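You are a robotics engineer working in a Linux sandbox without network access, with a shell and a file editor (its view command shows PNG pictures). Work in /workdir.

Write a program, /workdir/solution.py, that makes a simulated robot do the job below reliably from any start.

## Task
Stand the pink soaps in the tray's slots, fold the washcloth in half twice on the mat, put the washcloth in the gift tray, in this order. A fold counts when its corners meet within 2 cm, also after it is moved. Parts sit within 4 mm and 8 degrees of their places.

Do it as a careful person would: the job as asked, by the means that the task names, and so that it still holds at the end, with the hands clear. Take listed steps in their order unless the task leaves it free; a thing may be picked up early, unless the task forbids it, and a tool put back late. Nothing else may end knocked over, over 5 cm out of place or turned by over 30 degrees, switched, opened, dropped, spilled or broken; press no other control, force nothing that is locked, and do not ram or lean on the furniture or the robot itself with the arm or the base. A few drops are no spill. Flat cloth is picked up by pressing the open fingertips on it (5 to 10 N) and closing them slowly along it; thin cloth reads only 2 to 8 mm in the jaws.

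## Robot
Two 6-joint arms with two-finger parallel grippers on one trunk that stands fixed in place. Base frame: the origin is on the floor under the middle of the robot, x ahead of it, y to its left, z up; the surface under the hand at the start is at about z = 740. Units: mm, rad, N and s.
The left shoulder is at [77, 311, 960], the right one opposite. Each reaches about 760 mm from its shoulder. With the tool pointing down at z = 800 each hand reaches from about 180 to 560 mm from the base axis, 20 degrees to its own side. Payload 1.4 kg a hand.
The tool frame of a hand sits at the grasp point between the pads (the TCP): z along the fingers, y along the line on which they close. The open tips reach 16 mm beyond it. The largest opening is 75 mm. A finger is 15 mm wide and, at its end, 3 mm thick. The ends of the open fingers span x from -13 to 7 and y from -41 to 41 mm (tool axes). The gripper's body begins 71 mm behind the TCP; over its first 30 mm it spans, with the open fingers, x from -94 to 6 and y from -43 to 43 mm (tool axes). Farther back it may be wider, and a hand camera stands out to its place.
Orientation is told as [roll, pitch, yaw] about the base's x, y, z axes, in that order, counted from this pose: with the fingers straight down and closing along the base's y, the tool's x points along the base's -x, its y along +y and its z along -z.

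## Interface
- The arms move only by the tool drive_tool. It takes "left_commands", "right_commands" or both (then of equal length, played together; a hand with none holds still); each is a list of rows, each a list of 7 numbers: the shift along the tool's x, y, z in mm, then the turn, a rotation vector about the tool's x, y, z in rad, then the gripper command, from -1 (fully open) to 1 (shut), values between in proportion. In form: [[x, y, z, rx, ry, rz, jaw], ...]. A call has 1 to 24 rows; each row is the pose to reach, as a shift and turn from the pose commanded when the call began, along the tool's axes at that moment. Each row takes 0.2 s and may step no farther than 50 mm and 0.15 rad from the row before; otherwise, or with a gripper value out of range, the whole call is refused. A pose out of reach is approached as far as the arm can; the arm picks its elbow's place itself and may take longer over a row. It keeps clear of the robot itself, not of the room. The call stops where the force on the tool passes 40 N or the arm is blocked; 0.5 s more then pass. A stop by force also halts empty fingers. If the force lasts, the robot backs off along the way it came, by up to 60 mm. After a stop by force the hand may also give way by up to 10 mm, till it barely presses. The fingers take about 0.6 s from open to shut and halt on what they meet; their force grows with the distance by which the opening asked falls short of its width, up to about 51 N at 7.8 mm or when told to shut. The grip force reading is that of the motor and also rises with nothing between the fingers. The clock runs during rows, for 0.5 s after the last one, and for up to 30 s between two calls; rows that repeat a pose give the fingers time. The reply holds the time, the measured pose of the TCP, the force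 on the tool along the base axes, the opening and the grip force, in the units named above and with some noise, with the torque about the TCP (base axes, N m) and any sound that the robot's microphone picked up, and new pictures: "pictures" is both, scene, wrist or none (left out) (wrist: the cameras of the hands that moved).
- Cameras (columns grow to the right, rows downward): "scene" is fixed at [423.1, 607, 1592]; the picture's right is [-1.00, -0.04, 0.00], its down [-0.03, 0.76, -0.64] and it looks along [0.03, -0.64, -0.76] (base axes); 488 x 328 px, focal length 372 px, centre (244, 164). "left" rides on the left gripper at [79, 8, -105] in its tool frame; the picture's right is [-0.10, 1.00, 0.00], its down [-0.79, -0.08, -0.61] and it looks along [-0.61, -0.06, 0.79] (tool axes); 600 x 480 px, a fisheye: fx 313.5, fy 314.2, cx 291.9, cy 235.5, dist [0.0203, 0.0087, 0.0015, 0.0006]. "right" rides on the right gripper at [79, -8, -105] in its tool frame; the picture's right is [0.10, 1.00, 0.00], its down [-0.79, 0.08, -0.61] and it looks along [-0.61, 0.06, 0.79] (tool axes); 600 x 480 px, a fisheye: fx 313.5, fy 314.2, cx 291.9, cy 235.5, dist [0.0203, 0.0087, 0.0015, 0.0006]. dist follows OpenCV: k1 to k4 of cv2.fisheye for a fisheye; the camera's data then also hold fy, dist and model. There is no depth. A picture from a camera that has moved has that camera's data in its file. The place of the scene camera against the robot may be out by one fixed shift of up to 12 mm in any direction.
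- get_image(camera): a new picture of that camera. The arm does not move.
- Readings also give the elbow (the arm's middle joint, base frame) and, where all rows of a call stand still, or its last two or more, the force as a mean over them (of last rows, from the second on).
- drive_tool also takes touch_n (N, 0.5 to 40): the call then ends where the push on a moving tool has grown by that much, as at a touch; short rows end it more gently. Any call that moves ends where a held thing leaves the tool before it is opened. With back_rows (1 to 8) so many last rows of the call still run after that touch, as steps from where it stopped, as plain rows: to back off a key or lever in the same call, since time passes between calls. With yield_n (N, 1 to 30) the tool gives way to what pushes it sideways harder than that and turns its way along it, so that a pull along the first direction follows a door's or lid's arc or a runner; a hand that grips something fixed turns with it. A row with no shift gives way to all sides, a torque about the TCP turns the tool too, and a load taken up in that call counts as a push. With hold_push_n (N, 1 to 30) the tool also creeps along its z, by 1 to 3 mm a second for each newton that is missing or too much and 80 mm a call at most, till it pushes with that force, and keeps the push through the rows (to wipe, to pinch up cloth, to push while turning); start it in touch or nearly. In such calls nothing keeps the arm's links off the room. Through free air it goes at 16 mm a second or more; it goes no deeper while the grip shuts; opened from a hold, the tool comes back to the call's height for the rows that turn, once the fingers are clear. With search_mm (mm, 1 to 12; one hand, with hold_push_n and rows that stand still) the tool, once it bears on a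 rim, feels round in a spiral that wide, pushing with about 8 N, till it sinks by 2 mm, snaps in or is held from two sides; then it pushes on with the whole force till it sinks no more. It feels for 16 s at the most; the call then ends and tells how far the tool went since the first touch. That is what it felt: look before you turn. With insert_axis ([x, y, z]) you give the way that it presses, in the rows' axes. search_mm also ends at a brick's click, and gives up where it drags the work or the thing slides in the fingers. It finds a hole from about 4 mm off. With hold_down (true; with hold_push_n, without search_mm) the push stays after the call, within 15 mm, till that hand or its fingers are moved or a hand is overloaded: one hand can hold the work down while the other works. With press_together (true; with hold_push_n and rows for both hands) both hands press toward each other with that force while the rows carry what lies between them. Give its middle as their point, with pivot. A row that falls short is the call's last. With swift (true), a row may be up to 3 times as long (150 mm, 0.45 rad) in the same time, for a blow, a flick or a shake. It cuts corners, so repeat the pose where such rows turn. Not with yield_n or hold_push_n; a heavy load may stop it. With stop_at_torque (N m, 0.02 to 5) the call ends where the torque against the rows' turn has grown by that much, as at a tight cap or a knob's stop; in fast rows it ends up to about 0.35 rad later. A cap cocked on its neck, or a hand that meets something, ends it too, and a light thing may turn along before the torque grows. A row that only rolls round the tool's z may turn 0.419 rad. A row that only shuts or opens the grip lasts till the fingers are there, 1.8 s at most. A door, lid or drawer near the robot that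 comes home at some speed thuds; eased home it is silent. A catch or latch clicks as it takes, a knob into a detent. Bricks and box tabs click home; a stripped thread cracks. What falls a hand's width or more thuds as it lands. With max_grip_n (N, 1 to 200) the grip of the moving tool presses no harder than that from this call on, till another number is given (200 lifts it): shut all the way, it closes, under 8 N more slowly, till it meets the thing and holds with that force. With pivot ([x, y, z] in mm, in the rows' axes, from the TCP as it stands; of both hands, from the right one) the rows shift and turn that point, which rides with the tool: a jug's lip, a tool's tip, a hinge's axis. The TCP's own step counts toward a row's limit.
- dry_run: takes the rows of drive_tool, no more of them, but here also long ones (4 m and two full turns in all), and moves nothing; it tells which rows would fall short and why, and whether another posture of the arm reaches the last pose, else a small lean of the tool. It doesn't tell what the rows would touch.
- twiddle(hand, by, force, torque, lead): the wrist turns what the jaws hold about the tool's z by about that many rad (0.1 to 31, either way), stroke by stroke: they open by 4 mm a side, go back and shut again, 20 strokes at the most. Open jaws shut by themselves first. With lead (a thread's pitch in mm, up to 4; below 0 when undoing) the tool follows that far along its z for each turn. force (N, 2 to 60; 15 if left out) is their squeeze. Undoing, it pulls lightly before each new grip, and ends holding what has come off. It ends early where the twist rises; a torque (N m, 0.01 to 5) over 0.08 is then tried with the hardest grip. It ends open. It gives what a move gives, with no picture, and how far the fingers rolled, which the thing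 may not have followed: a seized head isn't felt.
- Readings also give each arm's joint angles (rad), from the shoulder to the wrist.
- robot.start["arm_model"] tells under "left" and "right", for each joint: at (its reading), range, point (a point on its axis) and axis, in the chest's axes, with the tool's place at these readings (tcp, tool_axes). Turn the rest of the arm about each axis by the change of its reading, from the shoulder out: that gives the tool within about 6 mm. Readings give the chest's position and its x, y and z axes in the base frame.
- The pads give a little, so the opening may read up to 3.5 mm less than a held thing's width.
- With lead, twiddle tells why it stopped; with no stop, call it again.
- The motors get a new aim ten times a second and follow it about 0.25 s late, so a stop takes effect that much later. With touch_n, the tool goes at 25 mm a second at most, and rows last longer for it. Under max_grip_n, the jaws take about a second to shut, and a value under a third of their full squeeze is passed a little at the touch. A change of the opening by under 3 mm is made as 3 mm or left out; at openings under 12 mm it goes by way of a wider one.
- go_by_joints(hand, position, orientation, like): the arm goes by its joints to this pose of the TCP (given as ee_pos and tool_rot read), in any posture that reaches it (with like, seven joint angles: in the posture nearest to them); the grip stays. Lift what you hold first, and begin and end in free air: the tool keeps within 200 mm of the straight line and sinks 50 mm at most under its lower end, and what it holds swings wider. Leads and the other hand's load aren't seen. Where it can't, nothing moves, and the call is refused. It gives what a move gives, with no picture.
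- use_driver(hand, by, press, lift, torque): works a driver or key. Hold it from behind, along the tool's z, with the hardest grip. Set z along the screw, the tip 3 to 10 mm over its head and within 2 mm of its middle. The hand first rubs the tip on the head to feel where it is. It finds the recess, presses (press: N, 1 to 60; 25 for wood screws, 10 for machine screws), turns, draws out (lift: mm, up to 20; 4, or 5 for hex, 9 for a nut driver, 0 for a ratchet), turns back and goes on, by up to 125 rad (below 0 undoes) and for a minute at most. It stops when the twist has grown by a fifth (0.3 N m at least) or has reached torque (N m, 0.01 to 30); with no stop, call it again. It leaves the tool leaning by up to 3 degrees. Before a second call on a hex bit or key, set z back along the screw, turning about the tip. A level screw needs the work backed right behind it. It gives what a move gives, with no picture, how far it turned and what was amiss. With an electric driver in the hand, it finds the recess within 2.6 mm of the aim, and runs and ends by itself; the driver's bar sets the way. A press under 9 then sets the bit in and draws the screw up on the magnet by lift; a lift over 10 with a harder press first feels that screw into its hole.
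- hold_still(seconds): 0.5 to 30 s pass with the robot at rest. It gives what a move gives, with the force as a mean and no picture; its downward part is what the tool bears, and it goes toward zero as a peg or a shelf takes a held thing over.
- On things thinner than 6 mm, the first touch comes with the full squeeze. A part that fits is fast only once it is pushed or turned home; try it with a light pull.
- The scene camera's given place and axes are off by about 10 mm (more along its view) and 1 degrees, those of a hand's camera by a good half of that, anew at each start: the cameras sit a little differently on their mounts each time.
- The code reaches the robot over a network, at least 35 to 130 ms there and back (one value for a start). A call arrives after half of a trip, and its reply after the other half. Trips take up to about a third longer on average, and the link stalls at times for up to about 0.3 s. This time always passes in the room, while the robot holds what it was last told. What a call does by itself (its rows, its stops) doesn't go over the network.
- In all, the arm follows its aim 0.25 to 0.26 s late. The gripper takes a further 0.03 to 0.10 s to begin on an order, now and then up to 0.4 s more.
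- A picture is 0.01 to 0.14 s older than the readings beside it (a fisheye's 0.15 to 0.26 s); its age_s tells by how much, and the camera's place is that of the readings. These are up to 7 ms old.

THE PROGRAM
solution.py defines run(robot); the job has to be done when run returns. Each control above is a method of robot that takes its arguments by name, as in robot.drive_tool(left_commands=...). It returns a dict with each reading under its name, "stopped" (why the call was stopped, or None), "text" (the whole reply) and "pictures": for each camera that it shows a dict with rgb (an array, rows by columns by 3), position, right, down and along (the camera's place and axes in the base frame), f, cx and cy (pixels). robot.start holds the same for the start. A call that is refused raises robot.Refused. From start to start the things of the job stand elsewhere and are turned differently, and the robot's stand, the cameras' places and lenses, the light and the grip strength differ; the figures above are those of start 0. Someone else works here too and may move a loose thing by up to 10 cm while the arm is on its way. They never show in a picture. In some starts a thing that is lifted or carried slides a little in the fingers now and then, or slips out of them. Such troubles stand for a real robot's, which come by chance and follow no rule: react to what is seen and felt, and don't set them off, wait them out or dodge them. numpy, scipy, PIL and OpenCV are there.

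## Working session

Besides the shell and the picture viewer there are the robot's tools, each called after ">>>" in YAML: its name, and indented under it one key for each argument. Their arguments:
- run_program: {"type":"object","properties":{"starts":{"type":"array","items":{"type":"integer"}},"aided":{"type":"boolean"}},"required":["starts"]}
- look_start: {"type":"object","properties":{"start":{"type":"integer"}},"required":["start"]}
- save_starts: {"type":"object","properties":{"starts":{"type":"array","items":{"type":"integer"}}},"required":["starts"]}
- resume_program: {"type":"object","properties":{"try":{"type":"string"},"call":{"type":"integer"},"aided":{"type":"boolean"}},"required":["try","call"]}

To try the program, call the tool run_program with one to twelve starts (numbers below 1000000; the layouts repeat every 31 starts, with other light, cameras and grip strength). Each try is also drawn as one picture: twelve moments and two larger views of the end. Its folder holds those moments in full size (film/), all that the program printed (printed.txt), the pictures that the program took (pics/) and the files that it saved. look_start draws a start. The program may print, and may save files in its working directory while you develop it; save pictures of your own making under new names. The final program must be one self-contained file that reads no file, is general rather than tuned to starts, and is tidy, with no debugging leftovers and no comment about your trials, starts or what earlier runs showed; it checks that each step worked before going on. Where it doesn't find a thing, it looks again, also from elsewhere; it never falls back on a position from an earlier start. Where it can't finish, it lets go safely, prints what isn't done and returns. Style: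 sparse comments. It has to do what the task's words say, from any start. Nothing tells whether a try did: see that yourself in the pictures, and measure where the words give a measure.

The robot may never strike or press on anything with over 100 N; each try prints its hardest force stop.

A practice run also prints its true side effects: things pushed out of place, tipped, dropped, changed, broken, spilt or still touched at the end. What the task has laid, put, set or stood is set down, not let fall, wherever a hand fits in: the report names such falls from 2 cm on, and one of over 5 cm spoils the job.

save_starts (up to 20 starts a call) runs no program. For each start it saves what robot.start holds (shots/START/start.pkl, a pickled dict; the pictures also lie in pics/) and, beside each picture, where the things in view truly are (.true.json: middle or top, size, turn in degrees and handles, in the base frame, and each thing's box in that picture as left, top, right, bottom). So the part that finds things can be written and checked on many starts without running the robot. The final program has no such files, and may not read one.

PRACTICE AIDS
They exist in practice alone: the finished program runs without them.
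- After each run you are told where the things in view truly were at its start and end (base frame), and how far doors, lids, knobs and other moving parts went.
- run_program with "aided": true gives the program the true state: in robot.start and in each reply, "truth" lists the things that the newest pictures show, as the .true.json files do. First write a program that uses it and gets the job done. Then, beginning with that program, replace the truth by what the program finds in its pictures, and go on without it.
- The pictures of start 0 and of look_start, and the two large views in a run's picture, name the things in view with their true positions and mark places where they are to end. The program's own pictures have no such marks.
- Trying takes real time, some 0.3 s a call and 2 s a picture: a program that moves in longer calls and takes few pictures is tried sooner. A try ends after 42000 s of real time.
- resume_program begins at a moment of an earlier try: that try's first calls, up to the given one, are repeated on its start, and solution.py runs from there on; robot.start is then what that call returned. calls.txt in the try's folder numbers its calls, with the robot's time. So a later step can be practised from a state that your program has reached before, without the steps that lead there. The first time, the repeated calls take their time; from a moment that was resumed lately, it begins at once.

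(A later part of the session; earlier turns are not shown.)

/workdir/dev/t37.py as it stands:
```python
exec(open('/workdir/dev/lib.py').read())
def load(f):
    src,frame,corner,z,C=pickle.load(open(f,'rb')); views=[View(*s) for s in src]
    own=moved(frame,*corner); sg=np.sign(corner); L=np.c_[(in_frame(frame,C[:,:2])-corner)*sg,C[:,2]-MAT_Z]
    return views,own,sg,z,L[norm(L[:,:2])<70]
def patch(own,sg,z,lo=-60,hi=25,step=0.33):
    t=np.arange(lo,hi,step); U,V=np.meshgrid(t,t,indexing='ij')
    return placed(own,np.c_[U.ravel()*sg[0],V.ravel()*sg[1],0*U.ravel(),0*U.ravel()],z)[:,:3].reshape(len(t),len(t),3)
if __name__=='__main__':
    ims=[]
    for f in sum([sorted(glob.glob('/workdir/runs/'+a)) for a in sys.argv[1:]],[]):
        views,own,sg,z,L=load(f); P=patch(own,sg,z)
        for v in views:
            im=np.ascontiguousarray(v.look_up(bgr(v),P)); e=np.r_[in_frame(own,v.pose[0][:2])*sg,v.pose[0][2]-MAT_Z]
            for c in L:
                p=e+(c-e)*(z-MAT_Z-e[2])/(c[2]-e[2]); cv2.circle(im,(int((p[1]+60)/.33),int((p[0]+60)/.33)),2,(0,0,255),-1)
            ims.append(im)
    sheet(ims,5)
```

>>> run_program:
  starts: [128,131,136,147,149]
  aided: true

```text
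start 128: the program ran to its end; ended at 1705 s after 973 calls; force stops 0; side effects: none; picture: runs/084_start128/film.png
truly, at the start (base frame, mm): gift tray middle [195.0, -584.0, 755.0], turned -135.0 degrees; guest soap middle [487.0, -83.0, 767.0], turned -21.0 degrees; guest soap middle [703.0, -199.0, 767.0], turned -98.0 degrees; guest soap middle [696.0, -322.0, 767.0], turned -39.0 degrees; guest soap middle [583.0, -172.0, 767.0], turned -130.0 degrees; washcloth middle [389.0, -357.0, 760.0], its own corners [[398.0, -368.0, 745.0], [369.0, -477.0, 745.0], [326.0, -259.0, 745.0], [507.0, -284.0, 747.0]], 39% lying open; mat top [423.0, -338.0, 742.0], turned -135.0 degrees; gift tray top [219.0, -560.0, 745.0], turned -135.0 degrees
truly, at the end (base frame, mm): gift tray middle [195.0, -585.0, 755.0], turned -135.0 degrees; guest soap middle [144.0, -669.0, 772.0], turned -135.0 degrees; guest soap middle [75.0, -597.0, 772.0], turned 45.0 degrees; guest soap middle [111.0, -633.0, 772.0], turned -135.0 degrees; guest soap middle [181.0, -704.0, 772.0], turned 45.0 degrees; washcloth middle [218.0, -573.0, 758.0], its own corners [[230.0, -479.0, 758.0], [222.0, -489.0, 760.0], [223.0, -487.0, 770.0], [222.0, -476.0, 749.0]], 25% lying open; mat top [423.0, -338.0, 742.0], turned -135.0 degrees; gift tray top [219.0, -561.0, 745.0], turned -135.0 degrees
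truly, parts that move: brown mailer right inner wall turns from 90 (shut) to 0 (open) degrees: -0 at the start, -0 to -0 on the way, -0 at the end; brown mailer right wall top turns from 90 (shut) to 0 (open) degrees: -0 at the start, -0 to -0 on the way, -0 at the end; brown mailer right outer wall turns from 90 (shut) to 0 (open) degrees: -0 at the start, -0 to -0 on the way, -0 at the end; brown mailer right front ear turns from 90 (shut) to 0 (open) degrees: -0 at the start, -0 to -0 on the way, -0 at the end; brown mailer right back ear turns from 90 (shut) to 0 (open) degrees: 0 at the start, 0 to 0 on the way, 0 at the end; brown mailer front wall turns from 90 (shut) to 0 (open) degrees: 0 at the start, 0 to 0 on the way, 0 at the end; brown mailer right lid wing turns from 90 (shut) to 0 (open) degrees: 0 at the start, 0 to 0 on the way, 0 at the end; brown mailer back wall turns from 90 (shut) to 0 (open) degrees: -0 at the start, -0 to -0 on the way, -0 at the end
Done.

start 131: the program ran to its end; ended at 1980 s after 972 calls; force stops 0; side effects: none; picture: runs/084_start131/film.png
truly, at the start (base frame, mm): gift tray middle [449.0, -356.0, 756.0], turned 75.0 degrees; guest soap middle [344.0, 201.0, 767.0], turned 61.0 degrees; guest soap middle [479.0, 119.0, 767.0], turned 144.0 degrees; guest soap middle [377.0, 120.0, 767.0], turned -49.0 degrees; guest soap middle [700.0, 112.0, 767.0], turned -26.0 degrees; washcloth middle [374.0, -91.0, 757.0], its own corners [[392.0, -96.0, 744.0], [461.0, -188.0, 745.0], [288.0, -112.0, 677.0], [361.0, 46.0, 746.0]], 39% lying open; mat top [488.0, -90.0, 742.0], turned -90.0 degrees; gift tray top [441.0, -389.0, 746.0], turned 75.0 degrees; brown mailer right front ear middle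 [370.0, 383.0, 741.0], turned to -0.0 degrees (shut 90.0, open 0.0); brown mailer front wall middle [369.0, 490.0, 741.0], turned to 0.0 degrees (shut 90.0, open 0.0); brown mailer right outer wall middle [447.0, 374.0, 741.0], turned to -0.0 degrees (shut 90.0, open 0.0); brown mailer middle [447.0, 490.0, 741.0], turned -90.0 degrees; brown mailer right wall top middle [447.0, 343.0, 741.0], turned to -0.0 degrees (shut 90.0, open 0.0); brown mailer left front ear middle [370.0, 597.0, 741.0], turned to -0.0 degrees (shut 90.0, open 0.0); brown mailer right inner wall middle [447.0, 313.0, 741.0], turned to -0.0 degrees (shut 90.0, open 0.0); brown mailer left outer wall middle [447.0, 606.0, 741.0], turned to -0.0 degrees (shut 90.0, open 0.0)
truly, at the end (base frame, mm): gift tray middle [449.0, -356.0, 756.0], turned 75.0 degrees; guest soap middle [545.0, -286.0, 774.0], turned 75.0 degrees; guest soap middle [449.0, -259.0, 774.0], turned 75.0 degrees; guest soap middle [497.0, -272.0, 774.0], turned -105.0 degrees; guest soap middle [401.0, -246.0, 774.0], turned -105.0 degrees; washcloth middle [494.0, 37.0, 754.0], its own corners [[433.0, 102.0, 743.0], [435.0, 111.0, 748.0], [434.0, 109.0, 756.0], [432.0, 100.0, 768.0]], 26% lying open; mat top [488.0, -90.0, 742.0], turned -90.0 degrees; gift tray top [441.0, -389.0, 746.0], turned 75.0 degrees; brown mailer right front ear middle [370.0, 383.0, 741.0], turned to -0.0 degrees (shut 90.0, open 0.0); brown mailer front wall middle [369.0, 490.0, 741.0], turned to 0.0 degrees (shut 90.0, open 0.0); brown mailer right outer wall middle [447.0, 374.0, 741.0], turned to -0.0 degrees (shut 90.0, open 0.0); brown mailer right wall top middle [447.0, 343.0, 741.0], turned to -0.0 degrees (shut 90.0, open 0.0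); brown mailer right inner wall middle [447.0, 313.0, 741.0], turned to -0.0 degrees (shut 90.0, open 0.0); brown mailer middle [447.0, 490.0, 741.0], turned -90.0 degrees; banded soap bar middle [448.0, 220.0, 755.0], turned -4.0 degrees; brown mailer right back ear middle [525.0, 382.0, 741.0], turned to 0.0 degrees (shut 90.0, open 0.0)
truly, parts that move: brown mailer right front ear turns from 90 (shut) to 0 (open) degrees: -0 at the start, -0 to -0 on the way, -0 at the end; brown mailer front wall turns from 90 (shut) to 0 (open) degrees: 0 at the start, 0 to 0 on the way, 0 at the end; brown mailer right outer wall turns from 90 (shut) to 0 (open) degrees: -0 at the start, -0 to -0 on the way, -0 at the end; brown mailer right wall top turns from 90 (shut) to 0 (open) degrees: -0 at the start, -0 to -0 on the way, -0 at the end; brown mailer left front ear turns from 90 (shut) to 0 (open) degrees: -0 at the start, -0 to -0 on the way, -0 at the end; brown mailer right inner wall turns from 90 (shut) to 0 (open) degrees: -0 at the start, -0 to -0 on the way, -0 at the end; brown mailer left outer wall turns from 90 (shut) to 0 (open) degrees: -0 at the start, -0 to -0 on the way, -0 at the end; brown mailer right back ear turns from 90 (shut) to 0 (open) degrees: 0 at the start, 0 to 0 on the way, 0 at the end
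Not done: folding the washcloth, laying it in the tray (time limit).

start 136: the program ran to its end; ended at 1740 s after 918 calls; force stops 0; side effects: none; picture: runs/084_start136/film.png
truly, at the start (base frame, mm): gift tray middle [486.0, -245.0, 756.0], turned -56.0 degrees; guest soap middle [476.0, 224.0, 767.0], turned -62.0 degrees; guest soap middle [287.0, 260.0, 767.0], turned -153.0 degrees; guest soap middle [384.0, 237.0, 767.0], turned 102.0 degrees; guest soap middle [602.0, 255.0, 767.0], turned -176.0 degrees; washcloth middle [353.0, 13.0, 761.0], its own corners [[392.0, 31.0, 745.0], [428.0, -75.0, 745.0], [241.0, 7.0, 744.0], [354.0, 163.0, 746.0]], 37% lying open; mat top [438.0, 10.0, 742.0], turned -90.0 degrees; gift tray top [468.0, -217.0, 747.0], turned -56.0 degrees; brown mailer right front ear middle [320.0, 483.0, 741.0], turned to -0.0 degrees (shut 90.0, open 0.0); brown mailer front wall middle [319.0, 590.0, 741.0], turned to 0.0 degrees (shut 90.0, open 0.0); brown mailer right outer wall middle [397.0, 474.0, 741.0], turned to -0.0 degrees (shut 90.0, open 0.0); brown mailer right wall top middle [397.0, 443.0, 741.0], turned to -0.0 degrees (shut 90.0, open 0.0); brown mailer right inner wall middle [397.0, 413.0, 741.0], turned to -0.0 degrees (shut 90.0, open 0.0); banded soap bar middle [398.0, 320.0, 755.0], turned -4.0 degrees; brown mailer middle [397.0, 590.0, 741.0], turned -90.0 degrees; brown mailer right back ear middle [475.0, 483.0, 741.0], turned to 0.0 degrees (shut 90.0, open 0.0)
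truly, at the end (base frame, mm): gift tray middle [487.0, -246.0, 757.0], turned -56.0 degrees; guest soap middle [560.0, -312.0, 772.0], turned -56.0 degrees; guest soap middle [518.0, -339.0, 772.0], turned 124.0 degrees; guest soap middle [601.0, -282.0, 772.0], turned -56.0 degrees; guest soap middle [477.0, -366.0, 772.0], turned -58.0 degrees; washcloth middle [470.0, -220.0, 760.0], its own corners [[490.0, -136.0, 776.0], [482.0, -126.0, 753.0], [477.0, -132.0, 758.0], [483.0, -127.0, 764.0]], 26% lying open; mat top [438.0, 10.0, 742.0], turned -90.0 degrees; gift tray top [468.0, -218.0, 747.0], turned -56.0 degrees; banded soap bar middle [398.0, 320.0, 755.0], turned -4.0 degrees; brown mailer right inner wall middle [397.0, 413.0, 741.0], turned to -0.0 degrees (shut 90.0, open 0.0); brown mailer right wall top middle [397.0, 443.0, 741.0], turned to -0.0 degrees (shut 90.0, open 0.0); brown mailer right outer wall middle [397.0, 474.0, 741.0], turned to -0.0 degrees (shut 90.0, open 0.0); brown mailer right back ear middle [475.0, 483.0, 741.0], turned to 0.0 degrees (shut 90.0, open 0.0); brown mailer middle [397.0, 590.0, 741.0], turned -90.0 degrees; brown mailer back wall middle [476.0, 590.0, 741.0], turned to -0.0 degrees (shut 90.0, open 0.0); brown mailer right lid wing middle [554.0, 493.0, 741.0], turned to 0.0 degrees (shut 90.0, open 0.0)
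truly, parts that move: brown mailer right front ear turns from 90 (shut) to 0 (open) degrees: -0 at the start, -0 to -0 on the way, -0 at the end; brown mailer front wall turns from 90 (shut) to 0 (open) degrees: 0 at the start, 0 to 0 on the way, 0 at the end; brown mailer right outer wall turns from 90 (shut) to 0 (open) degrees: -0 at the start, -0 to -0 on the way, -0 at the end; brown mailer right wall top turns from 90 (shut) to 0 (open) degrees: -0 at the start, -0 to -0 on the way, -0 at the end; brown mailer right inner wall turns from 90 (shut) to 0 (open) degrees: -0 at the start, -0 to -0 on the way, -0 at the end; brown mailer right back ear turns from 90 (shut) to 0 (open) degrees: 0 at the start, 0 to 0 on the way, 0 at the end; brown mailer right lid wing turns from 90 (shut) to 0 (open) degrees: 0 at the start, 0 to 0 on the way, 0 at the end; brown mailer back wall turns from 90 (shut) to 0 (open) degrees: -0 at the start, -0 to -0 on the way, -0 at the end
Done.

start 147: the program ran to its end; ended at 719 s after 391 calls; force stops 0; side effects: none; picture: runs/084_start147/film.png
truly, at the start (base frame, mm): gift tray middle [444.0, -362.0, 755.0], turned -12.0 degrees; guest soap middle [330.0, 185.0, 767.0], turned -45.0 degrees; guest soap middle [649.0, 193.0, 767.0], turned -167.0 degrees; guest soap middle [432.0, 194.0, 767.0], turned -149.0 degrees; guest soap middle [549.0, 228.0, 767.0], turned 155.0 degrees; washcloth middle [347.0, -43.0, 760.0], its own corners [[359.0, -49.0, 745.0], [433.0, -132.0, 745.0], [230.0, -49.0, 718.0], [353.0, 99.0, 746.0]], 42% lying open; mat top [438.0, -40.0, 742.0], turned -90.0 degrees; gift tray top [411.0, -355.0, 745.0], turned -12.0 degrees; brown mailer right front ear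 middle [320.0, 433.0, 741.0], turned to -0.0 degrees (shut 90.0, open 0.0); brown mailer front wall middle [319.0, 540.0, 741.0], turned to 0.0 degrees (shut 90.0, open 0.0); brown mailer right outer wall middle [397.0, 424.0, 741.0], turned to -0.0 degrees (shut 90.0, open 0.0); brown mailer right wall top middle [397.0, 393.0, 741.0], turned to -0.0 degrees (shut 90.0, open 0.0); brown mailer right inner wall middle [397.0, 363.0, 741.0], turned to -0.0 degrees (shut 90.0, open 0.0); brown mailer middle [397.0, 540.0, 741.0], turned -90.0 degrees; banded soap bar middle [398.0, 270.0, 755.0], turned -4.0 degrees; brown mailer right back ear middle [475.0, 433.0, 741.0], turned to 0.0 degrees (shut 90.0, open 0.0)
truly, at the end (base frame, mm): gift tray middle [443.0, -361.0, 755.0], turned -11.0 degrees; guest soap middle [519.0, -452.0, 772.0], turned 168.0 degrees; guest soap middle [529.0, -403.0, 772.0], turned 169.0 degrees; guest soap middle [549.0, -306.0, 772.0], turned 168.0 degrees; guest soap middle [539.0, -355.0, 772.0], turned 169.0 degrees; washcloth middle [402.0, -358.0, 758.0], its own corners [[347.0, -284.0, 752.0], [338.0, -291.0, 758.0], [343.0, -296.0, 773.0], [342.0, -294.0, 748.0]], 26% lying open; mat top [438.0, -40.0, 742.0], turned -90.0 degrees; gift tray top [409.0, -354.0, 745.0], turned -11.0 degrees; brown mailer right front ear middle [320.0, 433.0, 741.0], turned to -0.0 degrees (shut 90.0, open 0.0); brown mailer right wall top middle [397.0, 393.0, 741.0], turned to -0.0 degrees (shut 90.0, open 0.0); brown mailer right outer wall middle [397.0, 424.0, 741.0], turned to -0.0 degrees (shut 90.0, open 0.0); brown mailer right inner wall middle [397.0, 363.0, 741.0], turned to -0.0 degrees (shut 90.0, open 0.0); banded soap bar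 middle [398.0, 270.0, 755.0], turned -4.0 degrees; brown mailer middle [397.0, 540.0, 741.0], turned -90.0 degrees; brown mailer right back ear middle [475.0, 433.0, 741.0], turned to 0.0 degrees (shut 90.0, open 0.0); brown mailer back wall middle [476.0, 540.0, 741.0], turned to -0.0 degrees (shut 90.0, open 0.0)
truly, parts that move: brown mailer right front ear turns from 90 (shut) to 0 (open) degrees: -0 at the start, -0 to -0 on the way, -0 at the end; brown mailer front wall turns from 90 (shut) to 0 (open) degrees: 0 at the start, 0 to 0 on the way, 0 at the end; brown mailer right outer wall turns from 90 (shut) to 0 (open) degrees: -0 at the start, -0 to -0 on the way, -0 at the end; brown mailer right wall top turns from 90 (shut) to 0 (open) degrees: -0 at the start, -0 to -0 on the way, -0 at the end; brown mailer right inner wall turns from 90 (shut) to 0 (open) degrees: -0 at the start, -0 to -0 on the way, -0 at the end; brown mailer right back ear turns from 90 (shut) to 0 (open) degrees: 0 at the start, 0 to 0 on the way, 0 at the end; brown mailer right lid wing turns from 90 (shut) to 0 (open) degrees: 0 at the start, 0 to 0 on the way, 0 at the end; brown mailer back wall turns from 90 (shut) to 0 (open) degrees: -0 at the start, -0 to -0 on the way, -0 at the end
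Done.

start 149: the program ran to its end; ended at 859 s after 460 calls; force stops 0; side effects: none; picture: runs/084_start149/film.png
truly, at the start (base frame, mm): gift tray middle [478.0, -289.0, 756.0], turned -24.0 degrees; guest soap middle [294.0, 168.0, 767.0], turned -49.0 degrees; guest soap middle [386.0, 183.0, 767.0], turned -81.0 degrees; guest soap middle [293.0, 261.0, 767.0], turned -173.0 degrees; guest soap middle [676.0, 74.0, 767.0], turned -151.0 degrees; washcloth middle [371.0, -41.0, 761.0], its own corners [[387.0, -41.0, 745.0], [457.0, -125.0, 745.0], [238.0, -54.0, 741.0], [387.0, 91.0, 746.0]], 42% lying open; mat top [438.0, -40.0, 742.0], turned -90.0 degrees; gift tray top [447.0, -275.0, 746.0], turned -24.0 degrees; banded soap bar middle [398.0, 270.0, 755.0], turned -4.0 degrees; brown mailer right inner wall middle [397.0, 363.0, 741.0], turned to -0.0 degrees (shut 90.0, open 0.0); brown mailer right wall top middle [397.0, 393.0, 741.0], turned to -0.0 degrees (shut 90.0, open 0.0); brown mailer right front ear middle [320.0, 433.0, 741.0], turned to -0.0 degrees (shut 90.0, open 0.0); brown mailer right outer wall middle [397.0, 424.0, 741.0], turned to -0.0 degrees (shut 90.0, open 0.0); brown mailer right back ear middle [475.0, 433.0, 741.0], turned to 0.0 degrees (shut 90.0, open 0.0)
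truly, at the end (base frame, mm): gift tray middle [478.0, -289.0, 756.0], turned -24.0 degrees; guest soap middle [593.0, -260.0, 774.0], turned 156.0 degrees; guest soap middle [573.0, -305.0, 773.0], turned 156.0 degrees; guest soap middle [552.0, -350.0, 773.0], turned 156.0 degrees; guest soap middle [532.0, -395.0, 772.0], turned 156.0 degrees; washcloth middle [445.0, -277.0, 759.0], its own corners [[418.0, -191.0, 755.0], [406.0, -188.0, 759.0], [402.0, -203.0, 772.0], [409.0, -191.0, 750.0]], 26% lying open; mat top [438.0, -40.0, 742.0], turned -90.0 degrees; gift tray top [447.0, -275.0, 746.0], turned -24.0 degrees; brown mailer right front ear middle [320.0, 433.0, 741.0], turned to -0.0 degrees (shut 90.0, open 0.0); brown mailer right wall top middle [397.0, 393.0, 741.0], turned to -0.0 degrees (shut 90.0, open 0.0); brown mailer right outer wall middle [397.0, 424.0, 741.0], turned to -0.0 degrees (shut 90.0, open 0.0); brown mailer right inner wall middle [397.0, 363.0, 741.0], turned to -0.0 degrees (shut 90.0, open 0.0); brown mailer front wall middle [319.0, 540.0, 741.0], turned to 0.0 degrees (shut 90.0, open 0.0); banded soap bar middle [398.0, 270.0, 755.0], turned -4.0 degrees; brown mailer middle [397.0, 540.0, 741.0], turned -90.0 degrees; brown mailer right back ear middle [475.0, 433.0, 741.0], turned to 0.0 degrees (shut 90.0, open 0.0)
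truly, parts that move: brown mailer right inner wall turns from 90 (shut) to 0 (open) degrees: -0 at the start, -0 to -0 on the way, -0 at the end; brown mailer right wall top turns from 90 (shut) to 0 (open) degrees: -0 at the start, -0 to -0 on the way, -0 at the end; brown mailer right front ear turns from 90 (shut) to 0 (open) degrees: -0 at the start, -0 to -0 on the way, -0 at the end; brown mailer right outer wall turns from 90 (shut) to 0 (open) degrees: -0 at the start, -0 to -0 on the way, -0 at the end; brown mailer right back ear turns from 90 (shut) to 0 (open) degrees: 0 at the start, 0 to 0 on the way, 0 at the end; brown mailer front wall turns from 90 (shut) to 0 (open) degrees: 0 at the start, 0 to 0 on the way, 0 at the end; brown mailer back wall turns from 90 (shut) to 0 (open) degrees: -0 at the start, -0 to -0 on the way, -0 at the end; brown mailer right lid wing turns from 90 (shut) to 0 (open) degrees: 0 at the start, 0 to 0 on the way, 0 at the end
Done.
```

```bash
cd /workdir && python3 dev/sum.py 084 && grep -h "QUARTER\|IN TRAY\|  seen.*\[.*\[.*\[.*\[\|spread \|UNFOLD\|STOW\|FOLD 2" runs/084_start1{28,31,36,47,49}/log.txt | cut -c1-220
```

```text
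084_128 soaps@172/316s S F1@210 ~x4 F2 Q25 (25.5) ~ Q27 (30.3) ~ Q27 (30.2) UNFOLD@369 ! Sx3 F1@468 ~x2 F2 Q17 (19.3) ~ Q18 (18.8) ~ Q20 (22.6) UNFOLD@601 ! Sx2 p ~ Dx3 S F1@781 ! ~x4 F2 Q14 (14.0) ~ Q13 (14.8) stow13@941 ! T13 (12.6) DONE 13 z[7, 16, 18, 28]
084_131 ! <a soap slipped out of the fingers> ! <a soap slipped out of the fingers> soaps@214/434s S p ~ Sx2 ! F1@323 ! ~x3 F2 Q12 (13.7) stow12@461 ! T26 (23.8) ~ T24 (20.4) ~ T22 <a corner of the washcloth can't be mad> T22 <a corner of the washcloth can't be mad> T22 (22.8) ~ T22 (18.6) UNFOLD@572 Sx2 p ~ D Sx4 F1@788 ~x7 F2 TROUBLE time limit
084_136 <a soap is no longer where it was> soaps@234/475s Sx2 D p ~ D S <the fingers missed the washcloth> S F1@416 ~x4 F2 Q14 (18.5) ~ Q20 (24.9) ~ Q16 (19.1) UNFOLD@603 Sx4 F1@730 ~x3 F2 Q16 (15.2) ~ Q14 (14.9) stow14@887 T14 (15.0) DONE 14 z[11, 16, 22, 34]
084_147 soaps@179/338s Sx2 F1@241 ! ~ F2 Q15 (15.2) ~ Q13 (12.9) stow13@358 ! T13 (12.6) DONE 13 z[6, 10, 16, 31]
084_149 soaps@190/362s S p ~ <a place is out of the left arm's reach> ! S F1@292 ! ~x2 F2 Q15 (17.2) ~ Q14 (17.6) stow14@427 T20 (14.2) DONE 20 z[8, 13, 17, 30]
[302 535s] FOLD 2 [ 416.51 -306.3    -0.     -1.  ] 1.01 C (-71,121,10) (-69,134,3) (-68,-143,3) (-60,-155,7) span 288
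[322 559s] QUARTER [ 405.94 -232.99   -0.01   -1.  ] C (-65,-63,15) (-65,-61,26) (-58,-69,3) (-50,-81,7) span 25
[325 562s]   seen [-67.3 -58.2] [-61.9 -64.5] [-55.7 -79.4] [-67.1 -61.4] [-53.1 -79.4] true (-58,-69,3) (-50,-81,7) (-65,-63,15) (-65,-61,26)
[325 562s]   spread 25.5 [ 8.36 -6.29]
[344 583s] QUARTER [ 414.74 -231.22   -0.12   -1.  ] C (-67,-65,15) (-66,-65,26) (-73,-59,3) (-57,-80,6) span 27
[347 586s]   seen [-68.  -60.3] [-77.1 -54.6] [-70.9 -79.1] [-74.4 -58.4] [-59.4 -79.1] true (-73,-59,3) (-57,-80,6) (-67,-65,15) (-66,-65,26)
[347 586s]   spread 30.3 [-2.16  1.74]
[366 611s] QUARTER [ 411.66 -230.21   -0.09   -1.  ] C (-62,-66,15) (-63,-62,25) (-68,-61,3) (-51,-81,6) span 27
[369 614s]   seen [-65.9 -57.4] [-72.1 -56.3] [-65.9 -79.9] [-69.1 -59.9] [-53.1 -79.9] true (-68,-61,3) (-51,-81,6) (-62,-66,15) (-63,-62,25)
[369 614s]   spread 30.2 [0. 0.]
[369 614s] UNFOLD
[535 938s] FOLD 2 [ 427.84 -302.08   -0.02   -1.  ] 1.41 C (-64,-152,11) (-70,-140,3) (-72,138,3) (-70,123,16) span 290
[555 968s] QUARTER [ 420.36 -228.38   -0.03   -1.  ] C (-57,-78,9) (-61,-66,3) (-68,-66,29) (-63,-71,12) span 17
[558 971s]   seen [-69.6 -61.8] [-63.3 -63.8] [-57.5 -76.9] [-70.9 -63.4] [-58.1 -76.9] true (-61,-66,3) (-57,-78,9) (-63,-71,12) (-68,-66,29)
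[558 971s]   spread 19.3 [ 5.31 -1.93]
[577 994s] QUARTER [ 422.79 -225.07   -0.08   -1.  ] C (-58,-75,8) (-67,-59,3) (-64,-64,28) (-65,-68,12) span 18
[580 997s]   seen [-64.  -63.1] [-68.7 -56.8] [-63.  -73.9] [-68.1 -67.4] [-60.9 -73.9] true (-67,-59,3) (-58,-75,8) (-65,-68,12) (-64,-64,28)
[580 997s]   spread 18.8 [-1.73  2.29]
[598 1018s] QUARTER [ 427.4  -225.09   -0.04   -1.  ] C (-59,-77,8) (-70,-62,3) (-68,-60,28) (-67,-68,12) span 20
[601 1021s]   seen [-71.8 -58.9] [-70.5 -59.9] [-64.8 -78.6] [-69.9 -69.9] [-60.9 -78.6] true (-70,-62,3) (-59,-77,8) (-67,-68,12) (-68,-60,28)
[601 1021s]   spread 22.6 [ 0.28 -1.  ]
[601 1021s] UNFOLD
[884 1564s] FOLD 2 [ 419.31 -307.99   -0.     -1.  ] 0.83 C (-65,-153,12) (-68,122,16) (-68,135,3) (-71,-143,3) span 288
[904 1597s] QUARTER [ 406.58 -232.87   -0.     -1.  ] C (-52,-78,12) (-56,-66,15) (-58,-65,26) (-58,-68,3) span 14
[907 1600s]   seen [-59.3 -63.3] [-57.6 -63.6] [-53.7 -76.1] [-59.4 -66.4] [-54.1 -76.1] true (-58,-68,3) (-52,-78,12) (-56,-66,15) (-58,-65,26)
[907 1600s]   spread 14.0 [ 2.15 -0.39]
[927 1624s] QUARTER [ 407.45 -230.62   -0.02   -1.  ] C (-54,-75,12) (-57,-64,15) (-55,-62,27) (-60,-65,3) span 13
[930 1627s]   seen [-58.5 -60.5] [-59.5 -60.4] [-55.6 -74.6] [-61.1 -64.9] [-55.4 -74.6] true (-60,-65,3) (-54,-75,12) (-57,-64,15) (-55,-62,27)
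[930 1627s]   spread 14.8 [0. 0.]
[941 1648s] STOW C (-54,-75,12) (-57,-64,15) (-55,-62,27) (-60,-65,3) span 13
[962 1684s] IN TRAY [ 219.49 -575.05   -0.85   -1.  ] C (-69,-73,16) (-66,-60,18) (-67,-62,28) (-76,-69,7) span 13
[965 1689s]   seen [-67.  -56.3] [-71.7 -58.7] [-67.9 -68.9] [-74.9 -65.1] [-68.4 -68.9] true (-76,-69,7) (-69,-73,16) (-66,-60,18) (-67,-62,28)
[965 1689s]   spread 12.6 [-0.3  -2.35]
[424 842s] FOLD 2 [495.22 -38.36  -0.01  -1.  ] 1.03 C (-72,-139,2) (-69,137,7) (-72,124,9) (-66,-149,7) span 286
[445 876s] QUARTER [496.44  33.33  -0.07  -1.  ] C (-76,-63,2) (-65,-63,22) (-70,-68,16) (-70,-73,9) span 12
[449 884s]   seen [-65.5 -61.5] [-74.6 -60.3] [-70.7 -73.1] [-74.9 -63.6] [-69.9 -73.1] true (-76,-63,2) (-70,-73,9) (-70,-68,16) (-65,-63,22)
[449 884s]   spread 13.7 [-3.84  0.  ]
[461 914s] STOW C (-76,-63,2) (-65,-63,22) (-70,-68,16) (-70,-73,9) span 12
[482 950s] IN TRAY [ 438.78 -396.5     5.96   -1.  ] C (-84,-57,10) (-59,-65,27) (-66,-72,21) (-73,-73,16) span 26
[485 953s]   seen [-60.5 -59.2] [-71.7 -61. ] [-67.9 -69.9] [-83.9 -54.4] [-73.1 -69.9] true (-84,-57,10) (-73,-73,16) (-66,-72,21) (-59,-65,27)
[485 953s]   spread 23.8 [-5.97 -1.84]
[504 983s] IN TRAY [ 430.32 -389.68    5.98   -1.  ] C (-82,-58,10) (-59,-65,27) (-63,-71,20) (-71,-74,16) span 24
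[507 986s]   seen [-61.3 -58.6] [-71.7 -61.8] [-67.9 -70.6] [-81.1 -55.1] [-70.6 -70.6] true (-82,-58,10) (-71,-74,16) (-63,-71,20) (-59,-65,27)
[507 986s]   spread 20.4 [-5.17 -3.18]
[525 1015s] IN TRAY [ 427.01 -380.65    5.98   -1.  ] C (-82,-57,10) (-63,-64,27) (-65,-71,21) (-73,-73,17) span 22
[537 1030s] IN TRAY [ 427.98 -380.56    5.98   -1.  ] C (-82,-57,10) (-63,-64,27) (-66,-71,21) (-74,-73,17) span 22
[549 1045s] IN TRAY [ 428.19 -383.33    5.99   -1.  ] C (-83,-60,10) (-64,-67,27) (-67,-74,21) (-74,-76,17) span 22
[552 1048s]   seen [-67.4 -61.7] [-71.7 -65.3] [-67.9 -74.1] [-83.6 -57.6] [-75.9 -74.1] true (-83,-60,10) (-74,-76,17) (-67,-74,21) (-64,-67,27)
[552 1048s]   spread 22.8 [ 0.  -3.6]
[569 1071s] IN TRAY [ 426.72 -370.52    5.98   -1.  ] C (-79,-58,11) (-61,-66,27) (-63,-72,22) (-70,-73,17) span 22
[572 1074s]   seen [-61.1 -61.4] [-71.7 -61. ] [-67.9 -69.9] [-78.1 -54.4] [-70.9 -69.9] true (-79,-58,11) (-70,-73,17) (-63,-72,22) (-61,-66,27)
[572 1074s]   spread 18.6 [-5.38  0.  ]
[572 1074s] UNFOLD
[959 1949s] FOLD 2 [499.06 -36.87  -0.04  -1.  ] -2.50 C (-70,-137,1) (-69,-148,5) (-70,128,9) (-67,139,3) span 287
[538 1050s] FOLD 2 [329.04  41.98   3.15   1.  ] 0.22 C (-68,-147,21) (-69,126,10) (-67,138,5) (-75,-139,3) span 285
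[559 1082s] QUARTER [332.52 116.43   3.17   1.  ] C (-66,-70,10) (-69,-75,23) (-71,-61,26) (-72,-64,3) span 14
[562 1086s]   seen [-66.1 -56.4] [-68.2 -60.4] [-62.9 -74.6] [-64.4 -74.6] [-64.4 -74.6] true (-72,-64,3) (-66,-70,10) (-69,-75,23) (-71,-61,26)
[562 1086s]   spread 18.5 [ 0.   -4.05]
[579 1108s] QUARTER [331.3  125.24   3.17   1.  ] C (-67,-64,8) (-70,-75,21) (-69,-64,27) (-72,-55,3) span 20
[582 1111s]   seen [-66.8 -60.6] [-69.  -51.8] [-63.7 -76.1] [-66.6 -76.1] [-66.4 -76.1] true (-72,-55,3) (-67,-64,8) (-70,-75,21) (-69,-64,27)
[582 1111s]   spread 24.9 [0.   4.82]
[600 1138s] QUARTER [333.45 118.91   3.17   1.  ] C (-65,-68,9) (-67,-76,22) (-66,-64,27) (-71,-61,3) span 16
[603 1142s]   seen [-64.8 -59.9] [-67.4 -57.8] [-62.  -76.1] [-69.9 -60.4] [-65.4 -76.1] true (-71,-61,3) (-65,-68,9) (-67,-76,22) (-66,-64,27)
[603 1142s]   spread 19.1 [0. 0.]
[603 1142s] UNFOLD
[830 1603s] FOLD 2 [326.06  42.64   3.11   1.  ] -1.40 C (-67,137,4) (-71,-140,5) (-65,-150,15) (-69,121,18) span 287
[851 1634s] QUARTER [336.48 115.25   3.1    1.  ] C (-65,-66,29) (-62,-68,4) (-54,-78,11) (-63,-80,16) span 16
[854 1637s]   seen [-63.  -65.9] [-61.6 -66.5] [-57.8 -80.1] [-63.6 -66.6] [-59.6 -80.1] true (-62,-68,4) (-54,-78,11) (-63,-80,16) (-65,-66,29)
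[854 1637s]   spread 15.2 [ 1.45 -0.62]
[873 1665s] QUARTER [334.2  117.06   3.16   1.  ] C (-68,-63,29) (-68,-62,4) (-60,-73,11) (-68,-75,16) span 14
[876 1668s]   seen [-66.9 -61.1] [-67.8 -60.7] [-64.  -75.1] [-65.1 -74.9] [-65.4 -75.1] true (-68,-62,4) (-60,-73,11) (-68,-75,16) (-68,-63,29)
[876 1668s]   spread 14.9 [0. 0.]
[887 1694s] STOW C (-68,-63,29) (-68,-62,4) (-60,-73,11) (-68,-75,16) span 14
[907 1724s] IN TRAY [ 467.33 -222.9     3.81    1.  ] C (-69,-56,34) (-69,-69,11) (-61,-68,16) (-69,-68,22) span 14
[910 1726s]   seen [-71.6 -54.4] [-71.7 -58.5] [-67.9 -68.9] [-72.1 -68.6] [-71.6 -68.9] true (-69,-69,11) (-61,-68,16) (-69,-68,22) (-69,-56,34)
[910 1726s]   spread 15.0 [ 0.   -4.13]
[301 573s] FOLD 2 [435.61 -23.39  -0.01  -1.  ] 0.73 C (-65,-152,8) (-72,125,12) (-64,138,3) (-69,-138,3) span 290
[322 610s] QUARTER [432.2   50.92  -0.05  -1.  ] C (-64,-73,7) (-72,-62,14) (-63,-58,28) (-67,-62,3) span 15
[326 619s]   seen [-62.7 -58.1] [-68.4 -61.3] [-65.4 -73.1] [-72.9 -63.4] [-65.1 -73.1] true (-67,-62,3) (-64,-73,7) (-72,-62,14) (-63,-58,28)
[326 619s]   spread 15.2 [ 0.   -3.13]
[344 647s] QUARTER [432.61  51.85  -0.04  -1.  ] C (-63,-72,7) (-72,-63,14) (-64,-61,28) (-67,-61,3) span 13
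[348 654s]   seen [-63.1 -61.9] [-68.2 -61. ] [-65.2 -73.4] [-72.1 -64.1] [-64.6 -73.4] true (-67,-61,3) (-63,-72,7) (-72,-63,14) (-64,-61,28)
[348 654s]   spread 12.9 [0. 0.]
[358 673s] STOW C (-63,-72,7) (-72,-63,14) (-64,-61,28) (-67,-61,3) span 13
[379 702s] IN TRAY [ 412.84 -361.48   -0.04   -1.  ] C (-60,-74,10) (-69,-67,16) (-64,-62,31) (-65,-64,6) span 13
[382 705s]   seen [-66.2 -59.1] [-68.1 -63.2] [-65.1 -71.6] [-74.1 -64.4] [-65.1 -71.6] true (-65,-64,6) (-60,-74,10) (-69,-67,16) (-64,-62,31)
[382 705s]   spread 12.6 [ 1.43 -4.12]
[371 716s] FOLD 2 [465.39  18.37  -0.09  -1.  ] -2.09 C (-67,-147,7) (-71,131,13) (-65,140,3) (-75,-137,1) span 287
[392 755s] QUARTER [464.63  88.26  -0.12  -1.  ] C (-61,-73,6) (-70,-73,11) (-65,-58,22) (-70,-66,1) span 15
[395 758s]   seen [-64.1 -58.2] [-66.4 -64.9] [-59.7 -74.9] [-66.6 -74.6] [-66.6 -74.9] true (-70,-66,1) (-61,-73,6) (-70,-73,11) (-65,-58,22)
[395 758s]   spread 17.2 [ 1.69 -6.66]
[414 783s] QUARTER [466.64  92.68  -0.13  -1.  ] C (-63,-73,6) (-72,-73,11) (-66,-62,22) (-72,-63,1) span 14
[417 786s]   seen [-64.1 -62.4] [-68.3 -59.9] [-61.6 -76.1] [-69.9 -76.1] [-70.1 -76.1] true (-72,-63,1) (-63,-73,6) (-72,-73,11) (-66,-62,22)
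[417 786s]   spread 17.6 [0. 0.]
[427 806s] STOW C (-63,-73,6) (-72,-73,11) (-66,-62,22) (-72,-63,1) span 14
[448 839s] IN TRAY [ 438.29 -286.82   -0.39   -1.  ] C (-53,-73,13) (-65,-71,17) (-64,-56,30) (-62,-70,8) span 20
[451 842s]   seen [-67.9 -55.2] [-74.6 -57.1] [-67.9 -69.4] [-68.1 -69.4] [-68.4 -69.4] true (-62,-70,8) (-53,-73,13) (-65,-71,17) (-64,-56,30)
[451 842s]   spread 14.2 [ 0.   -1.96]
```

```bash
cd /workdir && cat dev/t43.py; cat dev/t88.py; cat dev/lib.py; ls runs/084_start149/ | grep corner; grep -n "out of the left" -B8 -A6 runs/084_start149/log.txt | cut -c1-250
```

```text
# rectified corner views with true corners (red) ; args: globs
exec(open('/workdir/dev/t37.py').read().split("if __name__")[0])
ims=[]
F=sum([sorted(glob.glob('/workdir/runs/'+a)) for a in sys.argv[2:]],[])
for f in eval('F[%s]'%sys.argv[1]):
    views,own,sg,z,L=load(f); P=patch(own,sg,z,-55,28,0.4); v=views[0]
    im=np.ascontiguousarray(v.look_up(bgr(v),P)); e=np.r_[in_frame(own,v.pose[0][:2])*sg,v.pose[0][2]-MAT_Z]
    y=v.look_up(v.yellow(),P)>0.5; im[y^ndimage.binary_erosion(y)]=(255,128,0)
    for c in L:
        p=e+(c-e)*(z-MAT_Z-e[2])/(c[2]-e[2]); cv2.circle(im,(int((p[1]+55)/.4),int((p[0]+55)/.4)),2,(0,0,255),-1)
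    cv2.putText(im,f.split('/')[-2][:3]+f.split('/')[-1][:4]+' %.1f %.1f'%tuple(e[:2]/e[2]),(2,12),0,0.4,(0,0,0),1)
    ims.append(im)
sheet(ims,min(8,len(ims)))
# quarter corner views: error against slant
exec(open('/workdir/dev/t37.py').read().split("if __name__")[0])
E=[]
for f in sum([sorted(glob.glob('/workdir/runs/%s*/k*_corner.pkl'%a)) for a in sys.argv[1:]],[]):
    src,frame,corner,z,C=pickle.load(open(f,'rb'))
    if C is None or abs(corner[1])>100: continue
    view=View(*src[0]); L=np.c_[in_frame(frame,C[:,:2]),C[:,2]-MAT_Z]; L=L[np.argsort(L[:,2])]
    e=view.pose[0]; sl=(in_frame(frame,e[:2])-corner)/(e[2]-z)
    try:
        top,(side,end)=corner_layers(view,frame,corner,z)[0],(edge_end(view,frame,corner,z-LAYER,k) for k in (0,1))
    except Surprise as s: print(f[14:],s); continue
    T1=L[3]; far=L[L[:,1].argmin()]
    E.append([*sl,*(top-T1[:2]),*(end-far[:2]),T1[2]-(z-MAT_Z),far[2]-(z-MAT_Z-LAYER)])
    if norm(sl)>0.12: print(f[14:-11],np.round(E[-1],2))
E=np.array(E); print(len(E)); print(np.percentile(E,[5,25,50,75,95],axis=0).round(1))
for k in (0,1): print(np.polyfit(E[:,k],E[:,2+k],1),np.polyfit(E[:,k],E[:,4+k],1))
import glob,pickle,json,time,os,sys
for _f in sorted(glob.glob('/workdir/src/*.py')): exec(compile(open(_f).read(),_f,'exec'))
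exec(compile(open('/workdir/dev/hooks.py').read(),'hooks','exec'))
np.set_printoptions(precision=2,suppress=True,linewidth=220)
def things(s):
    o={}
    for c in ['scene','right','left']:
        for t in json.load(open(f'/workdir/shots/{s%31}/pics/000_{c}.true.json'))['things']: o[(t['name'],tuple(t.get('centre',t.get('top'))))]=t
    return list(o.values())
def sheet(ims,n,f=1.0,name='out/a.png'):
    h=max(i.shape[0] for i in ims); w=max(i.shape[1] for i in ims)
    ims=[np.pad(i if i.ndim==3 else np.dstack([i]*3),((0,h-i.shape[0]),(0,w-i.shape[1]),(0,0))) for i in ims]
    while len(ims)%n: ims.append(ims[0]*0)
    im=np.vstack([np.hstack(ims[i:i+n]) for i in range(0,len(ims),n)]).astype(np.uint8)
    cv2.imwrite('/workdir/'+name,cv2.resize(im,None,fx=f,fy=f,interpolation=cv2.INTER_AREA if f<1 else cv2.INTER_CUBIC))
k045_corner.pkl
k046_corner.pkl
k047_corner.pkl
k048_corner.pkl
k049_corner.pkl
k050_corner.pkl
k053_corner.pkl
k056_corner.pkl
k060_corner.pkl
118-[215 413s]   tray? 0 401
119-[225 435s] look [456.05  30.99] 33835 True [0.84 1.82 2.8  4.33] C (-38,-5,3) (133,-126,7) (-96,-9,3) (129,139,1) span 270
120-[225 435s]   flat? [464.76  27.52  -0.     1.  ] [-30.   -30.   -30.     0.16   3.08]
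121-[225 435s] PART
122-[225 435s]   plan <<run_path>.Task object at 0x7f345c8d5310> cost 0.91 0.00 4 [('left', [[-136.0, 0.0], [-136.0, 0.0]])]
123-[230 451s]    settle [ 0.57 -0.33  1.85 -0.19 -0.1  -0.15]
124-[232 453s] pressed [ 1.7 -7.1 12.7  2.6]
125-[237 462s] stroked [0. 0.] [59.  0.] short [-1.27 -5.47] z 7.36 [-4.1  1.   6.7] C (-20,-4,3) (138,-124,3) (-49,-16,5) (136,144,1) span 268
126:[237 462s] SURPRISE a place is out of the left arm's reach
127-[239 465s]   ! ['left hand out of reach, approached as far as the arm can: row 5 (row 5: joint 4 at its end (1 is at the shoulder); short by 10.0 mm and 0.0 rad)']
128-[240 465s]   tray? 0 2278
129-[250 488s] look [495.35  28.08] 26439 False [0.79 1.63 1.98 3.5 ] C (1,-7,3) (141,-124,3) (-34,-21,5) (136,145,1) span 269
130-[258 502s] look [495.15  28.63] 26329 True [0.81 1.86 2.   3.92] C (1,-7,3) (141,-124,3) (-34,-21,5) (136,145,1) span 269
131-[258 502s]   flat? [495.23  29.66   0.07   1.  ] [-30.   -30.   -30.     1.38   4.52]
132-[258 502s]   plan [417.98  32.24  -0.02   1.     1.  ] cost 4.26 2.14 4 [('left', [[-82.0, 20.0], [-46.0, 30.0]]), ('right', [[46.0, 20.0], [104.0, 30.0]])]
```

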